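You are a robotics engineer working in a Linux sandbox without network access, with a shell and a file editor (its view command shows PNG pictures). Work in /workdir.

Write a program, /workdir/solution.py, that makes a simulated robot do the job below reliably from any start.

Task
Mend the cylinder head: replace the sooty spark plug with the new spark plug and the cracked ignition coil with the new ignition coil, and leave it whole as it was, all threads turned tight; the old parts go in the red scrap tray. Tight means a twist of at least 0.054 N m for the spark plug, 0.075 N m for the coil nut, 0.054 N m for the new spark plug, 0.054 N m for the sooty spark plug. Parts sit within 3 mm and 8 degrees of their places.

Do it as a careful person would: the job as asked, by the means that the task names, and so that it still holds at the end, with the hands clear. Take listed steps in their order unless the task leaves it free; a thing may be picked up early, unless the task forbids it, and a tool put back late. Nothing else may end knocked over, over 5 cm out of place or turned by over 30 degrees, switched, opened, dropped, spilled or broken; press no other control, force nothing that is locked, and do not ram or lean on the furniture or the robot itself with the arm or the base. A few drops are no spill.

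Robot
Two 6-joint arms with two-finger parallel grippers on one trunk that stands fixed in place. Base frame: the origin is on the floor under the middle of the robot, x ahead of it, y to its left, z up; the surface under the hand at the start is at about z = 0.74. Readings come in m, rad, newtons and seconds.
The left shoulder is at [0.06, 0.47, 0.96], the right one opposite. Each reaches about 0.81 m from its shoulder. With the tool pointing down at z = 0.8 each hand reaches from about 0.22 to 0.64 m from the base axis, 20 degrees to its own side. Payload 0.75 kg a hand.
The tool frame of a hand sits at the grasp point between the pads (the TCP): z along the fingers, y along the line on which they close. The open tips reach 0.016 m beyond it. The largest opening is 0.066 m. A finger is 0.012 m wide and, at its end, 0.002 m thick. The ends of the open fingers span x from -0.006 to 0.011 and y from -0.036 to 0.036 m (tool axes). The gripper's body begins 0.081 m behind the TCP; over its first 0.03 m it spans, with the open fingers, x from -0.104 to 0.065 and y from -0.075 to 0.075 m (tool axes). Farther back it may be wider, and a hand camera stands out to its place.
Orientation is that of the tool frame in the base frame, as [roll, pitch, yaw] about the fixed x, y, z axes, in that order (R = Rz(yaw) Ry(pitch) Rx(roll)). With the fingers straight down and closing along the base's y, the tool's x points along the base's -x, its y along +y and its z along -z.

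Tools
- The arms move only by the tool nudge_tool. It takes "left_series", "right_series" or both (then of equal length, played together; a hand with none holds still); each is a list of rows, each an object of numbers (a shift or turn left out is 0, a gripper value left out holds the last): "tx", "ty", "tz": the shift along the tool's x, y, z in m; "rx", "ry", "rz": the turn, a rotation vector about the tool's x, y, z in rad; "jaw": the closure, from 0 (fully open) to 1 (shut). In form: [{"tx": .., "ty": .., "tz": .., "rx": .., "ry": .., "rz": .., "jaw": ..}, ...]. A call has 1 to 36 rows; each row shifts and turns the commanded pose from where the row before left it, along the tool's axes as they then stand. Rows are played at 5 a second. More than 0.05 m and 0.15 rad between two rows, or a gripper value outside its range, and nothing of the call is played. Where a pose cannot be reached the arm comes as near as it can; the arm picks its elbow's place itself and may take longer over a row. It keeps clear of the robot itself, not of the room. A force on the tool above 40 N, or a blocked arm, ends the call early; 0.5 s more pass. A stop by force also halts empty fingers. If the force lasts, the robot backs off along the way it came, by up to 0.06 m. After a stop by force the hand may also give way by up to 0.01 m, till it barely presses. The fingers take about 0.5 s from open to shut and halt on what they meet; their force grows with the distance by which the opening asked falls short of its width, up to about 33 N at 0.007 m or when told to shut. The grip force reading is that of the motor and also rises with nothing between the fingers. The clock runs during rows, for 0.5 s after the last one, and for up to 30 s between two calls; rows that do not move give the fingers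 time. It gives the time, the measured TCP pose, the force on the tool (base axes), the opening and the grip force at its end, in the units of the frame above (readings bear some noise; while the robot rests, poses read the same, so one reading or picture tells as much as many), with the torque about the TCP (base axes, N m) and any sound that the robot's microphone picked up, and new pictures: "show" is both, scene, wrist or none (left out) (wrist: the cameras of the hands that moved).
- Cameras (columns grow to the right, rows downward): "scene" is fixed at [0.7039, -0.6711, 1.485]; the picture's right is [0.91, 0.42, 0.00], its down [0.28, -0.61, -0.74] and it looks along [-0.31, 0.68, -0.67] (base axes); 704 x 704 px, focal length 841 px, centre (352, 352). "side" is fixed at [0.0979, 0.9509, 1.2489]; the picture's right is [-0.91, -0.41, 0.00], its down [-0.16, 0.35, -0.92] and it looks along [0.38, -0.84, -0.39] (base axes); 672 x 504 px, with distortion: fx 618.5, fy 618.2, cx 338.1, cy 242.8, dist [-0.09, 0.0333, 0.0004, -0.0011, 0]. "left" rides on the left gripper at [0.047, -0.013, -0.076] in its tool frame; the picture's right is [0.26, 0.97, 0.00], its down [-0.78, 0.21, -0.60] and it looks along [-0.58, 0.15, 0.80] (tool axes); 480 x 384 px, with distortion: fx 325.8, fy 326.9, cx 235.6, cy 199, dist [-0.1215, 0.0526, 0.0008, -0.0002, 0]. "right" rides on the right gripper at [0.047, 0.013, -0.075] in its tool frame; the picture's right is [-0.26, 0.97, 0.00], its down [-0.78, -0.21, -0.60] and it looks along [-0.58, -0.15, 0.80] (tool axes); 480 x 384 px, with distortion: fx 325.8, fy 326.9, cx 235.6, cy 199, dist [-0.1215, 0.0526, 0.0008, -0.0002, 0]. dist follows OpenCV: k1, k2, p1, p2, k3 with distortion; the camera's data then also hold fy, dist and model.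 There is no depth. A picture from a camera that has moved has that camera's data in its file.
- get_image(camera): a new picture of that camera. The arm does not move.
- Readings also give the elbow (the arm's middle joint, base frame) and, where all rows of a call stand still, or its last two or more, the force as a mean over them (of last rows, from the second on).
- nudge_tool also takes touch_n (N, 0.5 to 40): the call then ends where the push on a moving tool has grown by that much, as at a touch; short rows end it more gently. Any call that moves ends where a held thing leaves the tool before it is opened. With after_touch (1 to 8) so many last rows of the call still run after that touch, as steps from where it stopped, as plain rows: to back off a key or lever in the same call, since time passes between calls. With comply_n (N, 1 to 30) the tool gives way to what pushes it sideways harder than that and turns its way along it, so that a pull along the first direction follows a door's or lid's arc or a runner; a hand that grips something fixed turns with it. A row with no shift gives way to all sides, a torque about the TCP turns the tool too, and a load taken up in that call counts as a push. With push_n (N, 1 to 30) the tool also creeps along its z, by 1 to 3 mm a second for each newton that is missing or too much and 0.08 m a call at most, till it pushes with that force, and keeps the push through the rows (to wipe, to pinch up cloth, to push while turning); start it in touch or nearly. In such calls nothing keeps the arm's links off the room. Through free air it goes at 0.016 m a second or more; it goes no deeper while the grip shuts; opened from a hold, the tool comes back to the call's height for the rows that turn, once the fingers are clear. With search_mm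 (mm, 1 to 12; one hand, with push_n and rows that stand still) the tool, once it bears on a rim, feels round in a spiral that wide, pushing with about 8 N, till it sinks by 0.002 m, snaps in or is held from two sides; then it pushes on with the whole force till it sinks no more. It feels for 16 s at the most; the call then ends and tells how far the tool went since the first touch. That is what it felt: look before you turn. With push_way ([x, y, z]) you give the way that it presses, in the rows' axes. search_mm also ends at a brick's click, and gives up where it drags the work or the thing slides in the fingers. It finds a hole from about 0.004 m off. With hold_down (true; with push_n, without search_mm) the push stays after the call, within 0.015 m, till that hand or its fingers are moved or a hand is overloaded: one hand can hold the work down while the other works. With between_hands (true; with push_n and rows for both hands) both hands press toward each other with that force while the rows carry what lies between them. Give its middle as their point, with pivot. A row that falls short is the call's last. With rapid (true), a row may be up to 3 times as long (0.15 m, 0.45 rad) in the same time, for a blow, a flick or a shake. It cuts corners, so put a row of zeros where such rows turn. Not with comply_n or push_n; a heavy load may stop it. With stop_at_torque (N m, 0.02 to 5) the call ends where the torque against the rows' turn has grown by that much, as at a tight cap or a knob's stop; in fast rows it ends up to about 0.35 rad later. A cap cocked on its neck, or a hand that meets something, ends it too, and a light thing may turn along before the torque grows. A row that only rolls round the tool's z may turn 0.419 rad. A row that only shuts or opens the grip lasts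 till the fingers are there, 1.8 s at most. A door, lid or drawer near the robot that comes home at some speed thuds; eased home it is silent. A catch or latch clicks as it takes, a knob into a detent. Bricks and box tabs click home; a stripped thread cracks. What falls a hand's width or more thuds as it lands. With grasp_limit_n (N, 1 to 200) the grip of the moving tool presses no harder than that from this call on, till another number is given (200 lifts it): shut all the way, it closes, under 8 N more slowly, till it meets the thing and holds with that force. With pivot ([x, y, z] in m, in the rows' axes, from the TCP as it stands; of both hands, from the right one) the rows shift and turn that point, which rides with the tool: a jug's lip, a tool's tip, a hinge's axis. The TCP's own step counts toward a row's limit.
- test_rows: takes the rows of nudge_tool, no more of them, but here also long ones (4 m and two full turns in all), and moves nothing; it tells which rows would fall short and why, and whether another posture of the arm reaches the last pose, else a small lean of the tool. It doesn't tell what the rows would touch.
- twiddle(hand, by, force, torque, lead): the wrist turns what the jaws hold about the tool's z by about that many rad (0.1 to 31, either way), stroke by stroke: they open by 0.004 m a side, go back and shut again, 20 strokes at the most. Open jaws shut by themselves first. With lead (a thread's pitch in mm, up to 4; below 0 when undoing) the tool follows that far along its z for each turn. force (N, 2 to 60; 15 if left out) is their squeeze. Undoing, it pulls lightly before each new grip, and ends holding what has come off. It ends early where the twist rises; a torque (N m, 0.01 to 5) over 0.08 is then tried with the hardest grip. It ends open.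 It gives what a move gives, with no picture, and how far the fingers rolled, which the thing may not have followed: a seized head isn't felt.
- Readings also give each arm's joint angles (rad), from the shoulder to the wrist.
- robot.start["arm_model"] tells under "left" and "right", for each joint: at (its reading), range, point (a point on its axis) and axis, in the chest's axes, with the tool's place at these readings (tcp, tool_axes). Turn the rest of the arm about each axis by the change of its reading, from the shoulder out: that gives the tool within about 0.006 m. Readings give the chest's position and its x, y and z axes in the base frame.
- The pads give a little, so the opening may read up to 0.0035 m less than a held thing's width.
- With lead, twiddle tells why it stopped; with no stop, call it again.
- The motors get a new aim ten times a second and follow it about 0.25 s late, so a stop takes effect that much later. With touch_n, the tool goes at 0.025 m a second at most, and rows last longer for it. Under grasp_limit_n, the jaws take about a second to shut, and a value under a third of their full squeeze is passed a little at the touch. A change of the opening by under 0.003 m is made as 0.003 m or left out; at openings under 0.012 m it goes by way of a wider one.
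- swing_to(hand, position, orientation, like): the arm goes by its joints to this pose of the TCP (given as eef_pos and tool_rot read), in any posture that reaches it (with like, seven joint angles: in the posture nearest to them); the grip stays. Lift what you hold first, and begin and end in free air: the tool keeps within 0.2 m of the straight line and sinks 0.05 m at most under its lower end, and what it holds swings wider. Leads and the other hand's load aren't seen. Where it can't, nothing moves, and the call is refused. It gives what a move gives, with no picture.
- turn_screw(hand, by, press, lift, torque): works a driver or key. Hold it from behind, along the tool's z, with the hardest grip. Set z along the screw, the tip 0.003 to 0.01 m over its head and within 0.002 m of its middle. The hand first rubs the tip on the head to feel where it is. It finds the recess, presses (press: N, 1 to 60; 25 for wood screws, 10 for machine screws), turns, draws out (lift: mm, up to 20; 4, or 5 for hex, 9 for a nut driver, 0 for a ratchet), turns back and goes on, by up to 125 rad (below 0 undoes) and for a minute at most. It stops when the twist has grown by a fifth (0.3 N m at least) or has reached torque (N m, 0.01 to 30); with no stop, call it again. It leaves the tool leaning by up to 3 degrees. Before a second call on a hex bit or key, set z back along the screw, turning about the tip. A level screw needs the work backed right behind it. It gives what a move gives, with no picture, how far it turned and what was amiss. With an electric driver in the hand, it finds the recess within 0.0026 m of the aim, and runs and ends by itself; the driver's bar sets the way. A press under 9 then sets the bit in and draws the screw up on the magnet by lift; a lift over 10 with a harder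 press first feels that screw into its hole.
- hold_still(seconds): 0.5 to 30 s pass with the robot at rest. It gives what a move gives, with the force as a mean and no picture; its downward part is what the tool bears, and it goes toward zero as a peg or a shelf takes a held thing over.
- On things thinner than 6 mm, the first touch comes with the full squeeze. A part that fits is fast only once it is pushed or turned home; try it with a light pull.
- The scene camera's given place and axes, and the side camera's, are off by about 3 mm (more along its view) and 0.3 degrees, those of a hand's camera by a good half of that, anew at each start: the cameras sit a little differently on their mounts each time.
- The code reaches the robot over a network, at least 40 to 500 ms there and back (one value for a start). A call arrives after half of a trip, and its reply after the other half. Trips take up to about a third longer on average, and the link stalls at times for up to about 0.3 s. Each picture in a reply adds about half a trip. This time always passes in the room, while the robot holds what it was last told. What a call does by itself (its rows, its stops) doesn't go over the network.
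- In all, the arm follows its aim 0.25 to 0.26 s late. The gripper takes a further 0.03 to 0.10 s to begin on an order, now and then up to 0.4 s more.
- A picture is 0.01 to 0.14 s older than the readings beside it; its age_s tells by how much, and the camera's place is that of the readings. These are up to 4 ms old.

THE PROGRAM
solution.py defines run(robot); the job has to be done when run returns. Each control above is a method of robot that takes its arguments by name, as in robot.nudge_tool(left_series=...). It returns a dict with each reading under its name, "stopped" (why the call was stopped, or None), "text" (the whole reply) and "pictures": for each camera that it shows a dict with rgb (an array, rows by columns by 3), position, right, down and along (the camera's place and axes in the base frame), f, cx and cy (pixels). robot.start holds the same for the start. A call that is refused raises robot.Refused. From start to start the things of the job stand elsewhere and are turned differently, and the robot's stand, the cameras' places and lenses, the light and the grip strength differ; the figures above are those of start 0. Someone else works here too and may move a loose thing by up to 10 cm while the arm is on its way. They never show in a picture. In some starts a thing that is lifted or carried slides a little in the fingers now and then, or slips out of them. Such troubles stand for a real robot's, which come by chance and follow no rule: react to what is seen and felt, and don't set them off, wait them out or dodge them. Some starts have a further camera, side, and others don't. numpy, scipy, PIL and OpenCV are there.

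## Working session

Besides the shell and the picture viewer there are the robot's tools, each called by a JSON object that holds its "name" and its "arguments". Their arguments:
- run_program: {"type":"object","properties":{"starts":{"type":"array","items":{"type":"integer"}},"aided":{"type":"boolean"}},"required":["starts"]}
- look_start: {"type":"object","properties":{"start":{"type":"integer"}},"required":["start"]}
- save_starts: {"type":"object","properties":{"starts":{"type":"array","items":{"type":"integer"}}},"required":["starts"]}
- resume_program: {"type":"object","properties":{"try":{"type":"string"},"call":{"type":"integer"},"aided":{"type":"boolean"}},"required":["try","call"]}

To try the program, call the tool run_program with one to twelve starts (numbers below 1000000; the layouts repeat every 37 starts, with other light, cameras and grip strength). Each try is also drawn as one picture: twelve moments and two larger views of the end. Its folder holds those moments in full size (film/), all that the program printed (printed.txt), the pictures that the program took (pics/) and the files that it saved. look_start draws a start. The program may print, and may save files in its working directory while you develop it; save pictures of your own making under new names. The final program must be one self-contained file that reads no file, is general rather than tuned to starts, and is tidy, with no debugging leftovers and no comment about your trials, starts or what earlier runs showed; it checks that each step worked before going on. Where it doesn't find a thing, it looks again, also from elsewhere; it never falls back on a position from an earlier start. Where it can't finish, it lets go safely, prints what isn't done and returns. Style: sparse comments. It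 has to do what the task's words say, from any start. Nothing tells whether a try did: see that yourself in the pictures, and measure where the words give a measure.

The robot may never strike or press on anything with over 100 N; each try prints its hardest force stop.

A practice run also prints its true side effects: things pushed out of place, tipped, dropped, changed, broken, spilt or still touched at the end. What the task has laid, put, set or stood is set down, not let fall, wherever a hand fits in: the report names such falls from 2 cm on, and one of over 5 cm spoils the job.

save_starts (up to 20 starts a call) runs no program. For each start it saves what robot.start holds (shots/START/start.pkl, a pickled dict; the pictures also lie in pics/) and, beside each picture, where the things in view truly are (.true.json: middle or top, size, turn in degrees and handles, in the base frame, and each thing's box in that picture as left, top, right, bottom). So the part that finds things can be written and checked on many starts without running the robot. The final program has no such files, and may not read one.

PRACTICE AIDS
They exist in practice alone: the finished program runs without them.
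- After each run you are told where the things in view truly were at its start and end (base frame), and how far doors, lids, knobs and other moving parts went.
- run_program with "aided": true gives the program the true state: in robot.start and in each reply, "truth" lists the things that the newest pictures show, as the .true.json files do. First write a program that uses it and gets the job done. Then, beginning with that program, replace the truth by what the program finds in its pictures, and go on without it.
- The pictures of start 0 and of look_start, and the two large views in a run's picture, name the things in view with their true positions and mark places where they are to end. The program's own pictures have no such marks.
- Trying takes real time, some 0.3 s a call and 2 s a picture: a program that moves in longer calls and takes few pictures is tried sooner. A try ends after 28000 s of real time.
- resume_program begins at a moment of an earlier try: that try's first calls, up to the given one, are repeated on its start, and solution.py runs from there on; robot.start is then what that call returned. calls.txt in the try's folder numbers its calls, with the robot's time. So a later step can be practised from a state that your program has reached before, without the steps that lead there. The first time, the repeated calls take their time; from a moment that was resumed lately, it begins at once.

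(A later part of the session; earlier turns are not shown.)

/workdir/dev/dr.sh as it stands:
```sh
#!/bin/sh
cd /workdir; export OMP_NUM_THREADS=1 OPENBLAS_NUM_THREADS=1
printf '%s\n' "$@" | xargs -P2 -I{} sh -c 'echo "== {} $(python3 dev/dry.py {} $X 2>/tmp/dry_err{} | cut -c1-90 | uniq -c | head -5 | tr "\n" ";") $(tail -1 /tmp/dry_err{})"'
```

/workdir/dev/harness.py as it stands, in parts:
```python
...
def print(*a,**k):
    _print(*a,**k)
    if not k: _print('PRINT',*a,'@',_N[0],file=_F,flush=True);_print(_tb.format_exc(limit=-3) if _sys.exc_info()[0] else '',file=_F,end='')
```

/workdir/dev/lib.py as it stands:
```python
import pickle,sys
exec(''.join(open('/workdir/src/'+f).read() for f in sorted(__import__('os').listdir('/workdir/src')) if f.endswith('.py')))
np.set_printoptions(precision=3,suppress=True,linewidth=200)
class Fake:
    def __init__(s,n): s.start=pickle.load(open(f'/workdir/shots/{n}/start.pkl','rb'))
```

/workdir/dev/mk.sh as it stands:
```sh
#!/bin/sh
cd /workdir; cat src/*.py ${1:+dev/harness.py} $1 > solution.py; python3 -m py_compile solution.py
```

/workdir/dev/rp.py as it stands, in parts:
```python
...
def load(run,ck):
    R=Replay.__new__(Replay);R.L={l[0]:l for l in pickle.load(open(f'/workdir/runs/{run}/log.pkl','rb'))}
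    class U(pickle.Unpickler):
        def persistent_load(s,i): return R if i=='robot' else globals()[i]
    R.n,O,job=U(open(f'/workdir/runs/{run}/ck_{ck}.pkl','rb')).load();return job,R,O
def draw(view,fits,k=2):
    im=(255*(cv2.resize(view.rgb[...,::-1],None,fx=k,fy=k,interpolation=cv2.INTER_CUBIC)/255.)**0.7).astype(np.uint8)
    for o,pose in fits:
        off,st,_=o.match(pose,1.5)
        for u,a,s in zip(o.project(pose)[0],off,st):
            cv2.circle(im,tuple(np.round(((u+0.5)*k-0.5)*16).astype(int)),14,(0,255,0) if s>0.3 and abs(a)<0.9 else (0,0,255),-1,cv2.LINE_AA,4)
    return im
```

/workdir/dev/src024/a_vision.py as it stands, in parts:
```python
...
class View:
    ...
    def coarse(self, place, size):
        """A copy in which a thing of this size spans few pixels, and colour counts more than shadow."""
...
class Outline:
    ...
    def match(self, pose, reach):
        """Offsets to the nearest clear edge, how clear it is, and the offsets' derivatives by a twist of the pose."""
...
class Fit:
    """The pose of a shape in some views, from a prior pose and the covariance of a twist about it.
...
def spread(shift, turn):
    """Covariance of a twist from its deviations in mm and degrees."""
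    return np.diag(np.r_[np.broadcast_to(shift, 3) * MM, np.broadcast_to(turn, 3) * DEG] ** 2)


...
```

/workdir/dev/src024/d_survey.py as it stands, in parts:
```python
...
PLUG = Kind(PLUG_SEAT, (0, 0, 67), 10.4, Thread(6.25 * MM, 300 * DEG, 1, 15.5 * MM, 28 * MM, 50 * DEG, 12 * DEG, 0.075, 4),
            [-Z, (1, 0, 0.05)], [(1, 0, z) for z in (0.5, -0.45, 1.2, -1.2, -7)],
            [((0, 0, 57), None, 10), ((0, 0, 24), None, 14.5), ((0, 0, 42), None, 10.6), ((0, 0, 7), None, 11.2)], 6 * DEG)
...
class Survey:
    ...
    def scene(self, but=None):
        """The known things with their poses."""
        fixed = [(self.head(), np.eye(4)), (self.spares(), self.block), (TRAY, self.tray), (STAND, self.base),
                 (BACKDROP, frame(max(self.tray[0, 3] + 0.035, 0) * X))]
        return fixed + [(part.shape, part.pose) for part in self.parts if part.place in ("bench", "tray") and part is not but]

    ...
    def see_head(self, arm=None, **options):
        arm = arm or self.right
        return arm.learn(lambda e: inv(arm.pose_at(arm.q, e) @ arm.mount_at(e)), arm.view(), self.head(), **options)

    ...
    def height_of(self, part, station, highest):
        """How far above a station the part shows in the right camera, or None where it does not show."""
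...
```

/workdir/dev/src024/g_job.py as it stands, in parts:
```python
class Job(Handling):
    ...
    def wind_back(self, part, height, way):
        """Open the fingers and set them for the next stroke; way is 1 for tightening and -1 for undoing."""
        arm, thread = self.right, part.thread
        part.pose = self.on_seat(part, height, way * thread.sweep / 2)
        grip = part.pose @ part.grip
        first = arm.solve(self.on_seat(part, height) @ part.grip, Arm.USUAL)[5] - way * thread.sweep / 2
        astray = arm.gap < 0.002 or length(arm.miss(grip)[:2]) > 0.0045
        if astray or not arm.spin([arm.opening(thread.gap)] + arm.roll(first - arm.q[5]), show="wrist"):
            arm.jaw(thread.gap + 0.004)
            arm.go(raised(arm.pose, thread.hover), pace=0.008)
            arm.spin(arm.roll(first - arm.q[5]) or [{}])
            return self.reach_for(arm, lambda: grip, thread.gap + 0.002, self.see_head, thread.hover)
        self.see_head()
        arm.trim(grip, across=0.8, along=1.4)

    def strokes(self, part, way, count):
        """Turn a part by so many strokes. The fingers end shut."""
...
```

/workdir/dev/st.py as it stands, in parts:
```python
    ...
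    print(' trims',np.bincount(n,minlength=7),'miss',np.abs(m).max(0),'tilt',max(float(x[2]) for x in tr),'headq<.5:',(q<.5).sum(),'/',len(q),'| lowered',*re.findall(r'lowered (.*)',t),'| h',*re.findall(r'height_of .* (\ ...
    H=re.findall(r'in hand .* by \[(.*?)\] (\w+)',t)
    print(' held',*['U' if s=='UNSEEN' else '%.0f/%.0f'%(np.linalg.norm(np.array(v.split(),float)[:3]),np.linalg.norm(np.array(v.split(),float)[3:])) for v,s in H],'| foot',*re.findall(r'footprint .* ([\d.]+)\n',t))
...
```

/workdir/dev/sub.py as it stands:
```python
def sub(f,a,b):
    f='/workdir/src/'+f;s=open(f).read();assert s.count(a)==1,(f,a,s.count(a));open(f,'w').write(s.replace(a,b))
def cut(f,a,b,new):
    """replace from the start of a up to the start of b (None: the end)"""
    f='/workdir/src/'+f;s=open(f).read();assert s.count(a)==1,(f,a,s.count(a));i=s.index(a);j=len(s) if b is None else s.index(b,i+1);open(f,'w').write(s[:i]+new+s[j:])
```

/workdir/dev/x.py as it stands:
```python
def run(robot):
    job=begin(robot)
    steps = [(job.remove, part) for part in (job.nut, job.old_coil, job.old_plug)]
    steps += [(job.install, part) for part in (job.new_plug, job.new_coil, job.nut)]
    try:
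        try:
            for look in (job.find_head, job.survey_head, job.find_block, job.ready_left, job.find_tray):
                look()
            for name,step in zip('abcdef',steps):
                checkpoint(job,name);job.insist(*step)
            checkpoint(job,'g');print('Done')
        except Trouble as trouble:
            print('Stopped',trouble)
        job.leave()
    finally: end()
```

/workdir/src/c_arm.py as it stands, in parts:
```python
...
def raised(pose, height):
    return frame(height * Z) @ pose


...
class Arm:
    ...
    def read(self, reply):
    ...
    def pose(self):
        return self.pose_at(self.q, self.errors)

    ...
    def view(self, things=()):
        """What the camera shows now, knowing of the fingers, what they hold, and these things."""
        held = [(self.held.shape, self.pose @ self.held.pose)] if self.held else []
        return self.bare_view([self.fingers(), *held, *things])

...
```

```bash
cd /workdir; python3 - <<'EOF'
import glob,re,collections
print('run cal find_head tie find_block find_tray start_thr(lowered) push astray unseen heights maxF')
for d in sorted(glob.glob('runs/02[234]_*')):
    L=open(d+'/trace.txt').read().split('\n');c=collections.Counter();cur='';low=[];ast=0;uns=0;hs=[];mf=0;prev=''
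    for l in L:
        m=re.match(r'#(\d+) \d+s ([RL]) (\w+)',l)
        if m:
            prev,cur=cur,m[3];c[cur]+=1
            if prev=='wind_back' and cur=='reach_for': ast+=1
            f=re.search(r'F\[(.*?)\]',l)
            if f: mf=max(mf,max(abs(int(v)) for v in f[1].split()))
        elif 'lowered' in l and cur in('start_thread','push_coil'): low.append(l.split()[1])
        elif 'UNSEEN' in l: uns+=1
        elif 'height_of' in l: hs.append(l.split()[-1])
    print(d[-3:],c['calibrate'],c['find_head'],c['tie'],c['find_block'],c['find_tray'],','.join(low),c['push_coil'],ast,uns,','.join(hs),mf)
EOF
grep -h "PRINT Mishap" -B1 runs/024_start625/trace.txt runs/024_start630/trace.txt | cut -c1-220
```

```text
run cal find_head tie find_block find_tray start_thr(lowered) push astray unseen heights maxF
600 0 6 5 3 3 -0.7,-0.4,0.1 9 0 1 None,0.4,0.5 23
601 0 6 5 1 3 -0.7,-0.4,0.0 9 0 0 None,0.2,0.6 27
602 0 6 5 1 4 -0.2,-0.7,0.2 9 0 1 None,0.3,-0.2 24
603 0 6 5 1 3 0.2,-0.9,-0.4 9 0 2 None,-0.1,0.1 24
604 0 6 5 1 3 -0.3,-0.7,0.1 8 0 2 None,0.1,-0.6 23
605 0 6 5 1 3 -1.4,-0.4,0.0 9 0 2 -0.2,0.3,0.2 22
606 0 6 5 1 3 0.1,-0.1,-0.0 12 0 1 None,0.2,-0.4 31
607 0 6 5 1 3 -0.5,-0.3,-0.3 9 0 1 None,0.0,0.6 36
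608 0 6 5 1 3 0.0,-0.7,-0.8 9 0 1 None,0.3,-0.4 27
609 0 6 5 1 3 -0.9,-0.4,0.1 9 0 2 None,0.4,-0.7 24
610 0 6 5 1 3 -1.4,-0.8,-0.5 8 0 2 None,0.3,0.5 26
611 0 6 5 1 3 -0.4,-0.5,-0.1 9 0 1 None,0.1,0.4 24
612 0 6 5 1 3 0.3,-0.7,0.1 11 0 1 None,0.2,-0.6 33
613 0 6 5 1 3 0.6,-0.8,-0.4 8 0 2 None,-0.0,0.4 22
614 0 6 5 1 3 -1.2,-0.8,0.5 8 0 2 None,0.2,-0.2 23
615 0 6 5 1 3 -0.5,-0.9,-0.2 8 0 1 None,0.2,-0.1 26
616 0 6 5 1 3 -1.7,-0.6,-0.2 9 0 2 None,0.2,-0.4 23
617 0 6 5 1 3 -0.6,-0.7,-0.1 9 0 1 None,0.2,0.2 35
618 0 6 5 1 3 -0.3,-0.7,0.4 9 0 1 None,0.1,0.1 25
619 0 6 5 1 3 -0.5,-0.6,-0.3 9 0 0 1.9,0.2,0.6 22
620 0 6 5 1 3 -0.5,-0.3,-0.9 11 0 1 1.1,-0.0,0.2 27
621 0 6 5 1 3 -1.0,-0.6,-0.1 8 0 1 None,0.2,0.0 25
622 0 6 5 1 3 -0.6,-0.8,-0.3 9 0 1 None,0.1,0.1 23
623 0 6 5 1 3 -0.9,-0.5,-0.2 9 0 2 None,0.3,-0.1 26
624 0 6 5 1 3 -0.2,-0.4,-0.5 8 0 2 None,0.4,0.5 20
625 0 6 5 1 3 -0.4,-0.7,0.0 10 0 0 None,0.4,-0.2 20
626 0 6 5 1 3 -1.0,-0.4,0.1 8 0 1 None,0.1,0.5 24
627 0 6 5 1 3 -0.3,-0.4,1.1 8 0 2 0.4,0.3,0.1 22
628 0 6 5 1 3 -0.2,-0.6,0.1 10 0 1 None,0.0,-0.1 24
629 0 6 5 1 3 -1.0,-0.4,-0.1 8 0 1 None,0.4,0.4 25
630 0 6 5 1 3 -0.7,-0.4,-0.0 9 0 2 None,0.1,0.6 23
631 0 6 5 1 3 0.1,-0.3,-0.3 9 0 1 None,0.3,0.4 29
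632 0 6 5 1 3 -1.2,-0.7,0.3 9 0 1 None,0.4,0.4 30
633 0 6 5 1 3 -0.8,-0.7,-0.5 11 0 0 None,0.1,0.1 34
634 0 6 5 1 3 -0.7,-0.2,-0.5 9 0 0 None,0.1,0.6 24
635 0 6 5 1 3 -0.8,-0.8,-0.1 9 0 2 None,0.1,0.1 23
#66 214s R put_down  9r g0.0 F[0 0 1] T0.0 stopped in row 9 (right hand): the held thing left the tool; the commanded pose is now the CN<27,-232,5 y80 t0>
PRINT Mishap: the coil nut slipped out of the fingers @ 66
--
#157 410s R carry_over  20r g0.0 F[ 1  0 -2] T0.0 stopped in row 5 (right hand): the held thing left the tool; the commanded pose is now the NSP<53,-175,41 y-139 t9>
PRINT Mishap: the new spark plug slipped out of the fingers @ 157
```

```bash
cd /workdir; cat > dev/t14.py <<'EOF'
exec(open('/workdir/dev/rp.py').read())
ims=[]
for d in sorted(glob.glob('/workdir/runs/02[234]_*'))[::2]:
    job,R,O=load(d.split('/')[-1],'e');part=job.new_plug
    part.place='lost';view=job.right.view(job.scene());out=[]
    for v,bold in((view,False),(view,True),(view.coarse(part.middle,part.size),True)):
        fits=[Fit([v],part.shape,raised(part.seat,h),spread((0.4,0.4,2),(1,1,6)),bold=bold) for h in np.arange(0,.01,.003)]
        b=max(fits,key=lambda f:f.quality);out.append(f'q{b.quality:.2f} h{(b.pose[2,3]-part.seat[2,3])*1e3:4.1f} n{b.count} (q@6 {fits[2].quality:.2f})')
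        if v is view and not bold and len(ims)<4: ims.append(cv2.resize(draw(v,[(b.outlines[0],b.pose)]),None,fx=.5,fy=.5,interpolation=cv2.INTER_AREA))
    print(d[-3:],*out,sep=' | ')
cv2.imwrite('/workdir/dev/m.png',np.vstack([np.hstack(ims[:2]),np.hstack(ims[2:])]))
EOF
OMP_NUM_THREADS=1 python3 dev/t14.py
```

```text
600 | q0.28 h-0.3 n84 (q@6 0.27) | q0.29 h 4.6 n87 (q@6 0.29) | q0.36 h 1.8 n55 (q@6 0.28)
602 | q0.49 h-0.4 n92 (q@6 0.44) | q0.55 h-0.4 n92 (q@6 0.50) | q0.49 h 1.9 n54 (q@6 0.39)
604 | q0.33 h 5.0 n88 (q@6 0.33) | q0.40 h 5.0 n88 (q@6 0.40) | q0.44 h 6.4 n54 (q@6 0.30)
606 | q0.49 h 0.9 n91 (q@6 0.38) | q0.57 h 0.9 n91 (q@6 0.44) | q0.55 h 3.5 n58 (q@6 0.55)
608 | q0.36 h-0.6 n92 (q@6 0.34) | q0.45 h-0.6 n92 (q@6 0.40) | q0.57 h 5.8 n56 (q@6 0.53)
610 | q0.43 h 1.5 n97 (q@6 0.40) | q0.49 h 0.1 n98 (q@6 0.43) | q0.47 h 0.3 n58 (q@6 0.42)
612 | q0.46 h 2.4 n87 (q@6 0.46) | q0.54 h 0.7 n84 (q@6 0.52) | q0.59 h 3.5 n55 (q@6 0.59)
614 | q0.39 h-1.3 n94 (q@6 0.31) | q0.41 h-1.3 n94 (q@6 0.30) | q0.46 h 3.7 n58 (q@6 0.46)
616 | q0.50 h-0.4 n86 (q@6 0.33) | q0.58 h-0.4 n86 (q@6 0.31) | q0.70 h 2.1 n49 (q@6 0.37)
618 | q0.48 h-0.4 n84 (q@6 0.44) | q0.55 h-0.4 n84 (q@6 0.48) | q0.61 h 0.0 n56 (q@6 0.57)
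620 | q0.53 h 1.1 n90 (q@6 0.42) | q0.60 h-0.7 n89 (q@6 0.47) | q0.69 h 1.7 n61 (q@6 0.68)
622 | q0.32 h-0.6 n87 (q@6 0.30) | q0.35 h 2.7 n90 (q@6 0.34) | q0.59 h 2.1 n52 (q@6 0.39)
624 | q0.42 h 0.6 n91 (q@6 0.41) | q0.47 h 3.5 n91 (q@6 0.47) | q0.70 h 3.8 n55 (q@6 0.70)
626 | q0.44 h 4.2 n89 (q@6 0.44) | q0.47 h 4.2 n89 (q@6 0.47) | q0.55 h 0.1 n54 (q@6 0.49)
628 | q0.37 h 4.1 n89 (q@6 0.37) | q0.42 h 4.1 n89 (q@6 0.42) | q0.61 h 2.4 n57 (q@6 0.43)
630 | q0.41 h 0.1 n97 (q@6 0.41) | q0.46 h 0.1 n97 (q@6 0.45) | q0.63 h 0.4 n57 (q@6 0.57)
632 | q0.44 h 3.9 n99 (q@6 0.44) | q0.48 h 3.9 n99 (q@6 0.48) | q0.53 h 0.5 n54 (q@6 0.50)
634 | q0.48 h 2.4 n91 (q@6 0.48) | q0.54 h 2.4 n91 (q@6 0.54) | q0.67 h-0.0 n52 (q@6 0.50)
```

View /workdir/dev/m.png

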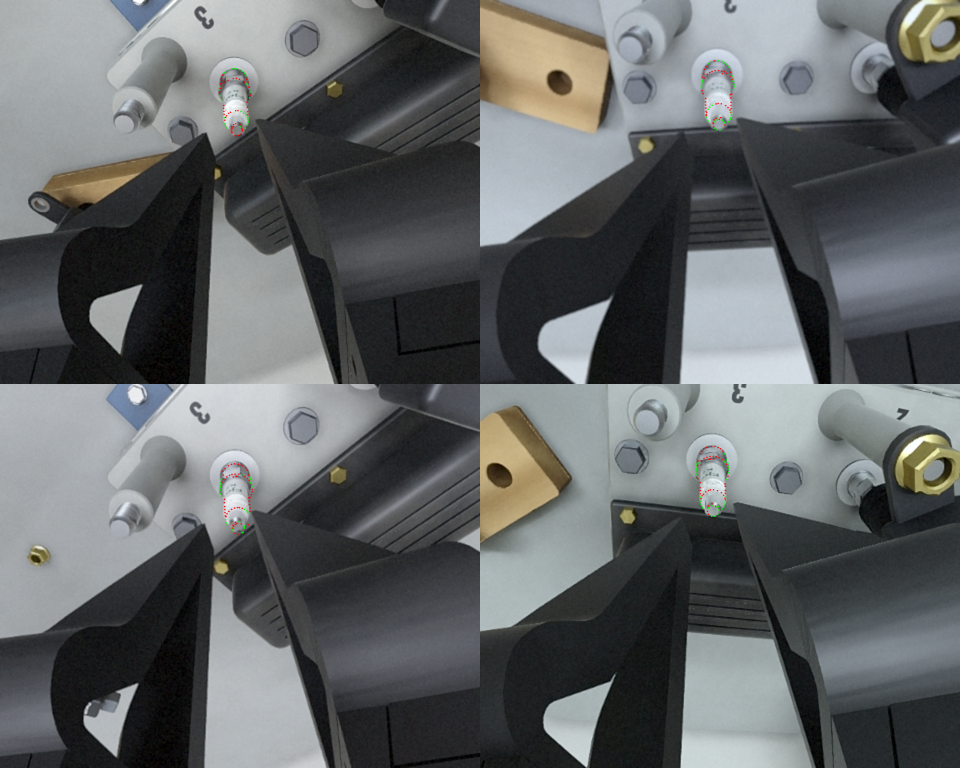

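```bash
cd /workdir; python3 - <<'EOF'
exec(open('/workdir/dev/sub.py').read())
sub('g_job.py','''        self.see_head()
        if (self.height_of(part, part.seat, 0.01) or 0) > 0.0025:
''','''        self.see_head()
        # From above a plug does not show its height, but the coil on it does.
        if part.kind is not PLUG and (self.height_of(part, part.seat, 0.01) or 0) > 0.0025:
''')
import glob,re
for d in sorted(glob.glob('runs/02[234]_*')):
    cur=''
    for l in open(d+'/trace.txt'):
        m=re.match(r'#(\d+) \d+s ([RL]) (\w+)',l)
        if m: cur=m[1]+' '+m[2]+' '+m[3]
        m=re.search(r'in hand .* by \[(.*?)\]',l)
        if m:
            v=[float(x) for x in m[1].split()]
            if max(map(abs,v[:3]))>2.5 or max(map(abs,v[3:]))>3: print(d[-3:],cur,re.sub(' +',' ',l.strip()))
EOF
```

```text
602 66 R put_down in hand [ 0.4 0.3 19. ] [4.5 0.3] by [0.1 0. 1.4 0.2 3.9 0.1] seen
604 77 R hand_over in hand [ 2.5 -0.2 -1.4] [-0.9 0.1] by [-0.2 -0. -4.2 0.2 0.2 -0.1] seen
605 61 R put_down in hand [ 0.9 0.2 19.4] [4.3 0.3] by [ 0.4 0. 1.2 0.1 4.3 -0. ] seen
611 91 L put_down in hand [-48. -1.3 4.4] [-57.3 -0.7] by [ 0.3 -3.2 -0.6 -1.8 0.4 0.1] seen
611 241 R carry_over in hand [ 0.2 -0.2 24.3] [-0.8 -0. ] by [ 0.8 -0.4 -2.9 -0. -1. -0.1] seen
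613 57 R put_down in hand [ 1. 0.2 20.2] [4.2 0.4] by [ 0.6 -0.3 1.4 0.1 4.2 0. ] seen
613 89 L put_down in hand [-46.8 -0.8 9.6] [-57.2 -0.7] by [-0.2 2.7 -1.1 -3.1 0.5 0. ] seen
615 129 R hand_over in hand [-17.3 0.4 68. ] [16.4 0.2] by [-17.3 -0.6 0.1 0.2 16.6 -0. ] seen
615 201 R carry_over in hand [ 2.4 -0.1 0. ] [-1.1 -0. ] by [-0.7 -0.2 -5.8 -0. -1. -0.1] seen
617 58 R put_down in hand [-0.2 0.3 19.7] [4.5 0.2] by [-0.2 -0.5 1.2 0.1 4.1 0. ] seen
617 144 L put_down in hand [26.7 -0.5 3.1] [-57.3 1.1] by [ 0.2 -3.4 -0.6 -0.2 -1. -0. ] seen
618 144 L put_down in hand [24.5 -0.5 2.9] [-57.3 0.9] by [ 0.5 -3.6 0.7 -1.2 0.2 0.1] seen
619 70 R put_down in hand [-0.3 0.2 19.9] [4.5 0.2] by [ 0. -0.1 0.1 0. 3.9 -0.1] seen
619 90 R hand_over in hand [ 2.8 -0.2 -2.3] [-0.7 -0.3] by [-0.1 0. -3.2 -0.3 -1. -0.2] seen
619 151 L put_down in hand [26.9 -0.6 3.6] [-57.3 0.2] by [ 0.7 -2.6 0.8 -0.6 0.4 0.1] seen
620 89 L put_down in hand [-47.6 -1.4 3.7] [-57.2 -1.3] by [ 1.3 -3.1 -0. 2.9 1.2 -0.1] seen
620 161 R carry_over in hand [-0.2 0.3 71.7] [ 0.4 -0.2] by [-0.2 -0.1 -3.5 -0. 0.1 -0. ] seen
621 60 R put_down in hand [-0.2 0.1 20.4] [5. 0.3] by [ 0. -0.5 0.8 0.1 4.1 -0.1] seen
621 126 R hand_over in hand [ 2.8 -0.8 75.6] [-1.5 0.3] by [ 2.5 -0. -8.6 -0.2 -1.3 -0. ] seen
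623 54 R put_down in hand [-0.6 0.3 18.6] [5.2 0. ] by [-0.6 0. 1.5 0.1 4.9 -0. ] seen
625 64 R put_down in hand [ 0.3 0.2 23.6] [0.9 0.2] by [ 0.5 -0.3 -2.7 0. 0.5 -0.1] seen
625 93 L put_down in hand [-49.8 -1.1 2. ] [-57.2 -1.4] by [ 1.2 -4.3 0.4 2.5 1.4 -0.4] seen
625 144 L put_down in hand [25.7 0.2 1.4] [-56.4 1.1] by [-0.1 -4.7 1.2 -9.6 -1.1 0. ] seen
625 212 R carry_over in hand [ 1.7 -0.1 -1.5] [-1.4 -0. ] by [-1.8 -0.3 -4.6 -0.1 -1.3 -0.1] seen
626 63 R put_down in hand [-0.1 0.2 20.1] [4.8 0.3] by [ 0.2 -0.1 1.3 0.1 4.2 0.1] seen
628 81 R hand_over in hand [ 3.2 -0.2 -3.2] [-0.8 -0.2] by [-0.2 0. -3.7 -0.2 -0.6 -0.3] seen
629 52 R put_down in hand [ 1.1 0.3 19.6] [4.3 0.3] by [ 0.1 -0. 1.6 0.1 4.1 0. ] seen
632 67 R put_down in hand [ 0.3 0.2 19.5] [ 5.4 -0. ] by [ 0.1 0.1 1.2 0. 4.6 -0.1] seen
632 221 R carry_over in hand [ 2.3 -0.1 0.7] [-1.2 -0.1] by [-0.2 -0. -5.8 -0. -1. -0.3] seen
633 137 L put_down in hand [25.2 -0.3 5. ] [-57.3 0.3] by [ 0.8 -2.8 0.9 -0.6 -0. 0.1] seen
```

```bash
cd /workdir; sh dev/mk.sh dev/x.py; sh dev/dr.sh 0 8; sh dev/mk.sh; sh dev/dr.sh 17 23; rm -rf dev/src025; cp -r src dev/src025; cp solution.py dev/sol025.py; grep -n -i "truth\|open(\|pickle\|import " solution.py; wc -l solution.py; tail -18 solution.py
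```

```text
== 0       1 Done;      1 time 497.7999999999882; 
== 8       1 Done;      1 time 501.3999999999881; 
== 17       1 Done: the new spark plug and coil are fitted, the threads are tight, and the old parts lie;      1 time 496.79999999998824; 
== 23       1 Done: the new spark plug and coil are fitted, the threads are tight, and the old parts lie;      1 time 494.7999999999884; 
1:import collections
2:import copy
3:import functools
4:import itertools
6:import cv2
7:import numpy as np
8:from scipy.linalg import block_diag
9:from scipy.spatial import ConvexHull
10:from scipy.spatial.transform import Rotation
1819 solution.py
            except Trouble as trouble:
                print("Mishap:", trouble)


def run(robot):
    job = Job(robot)
    steps = [(job.remove, part) for part in (job.nut, job.old_coil, job.old_plug)]
    steps += [(job.install, part) for part in (job.new_plug, job.new_coil, job.nut)]
    try:
        for look in (job.find_head, job.survey_head, job.find_block, job.ready_left, job.find_tray):
            look()
        while steps:
            job.insist(*steps[0])
            steps.pop(0)
        print("Done: the new spark plug and coil are fitted, the threads are tight, and the old parts lie in the tray.")
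    except Trouble as trouble:
        print("Stopped: %s. Not done: %s." % (trouble, ", ".join("%s the %s" % (step.__name__, part.name) for step, part in steps)))
    job.leave()
```

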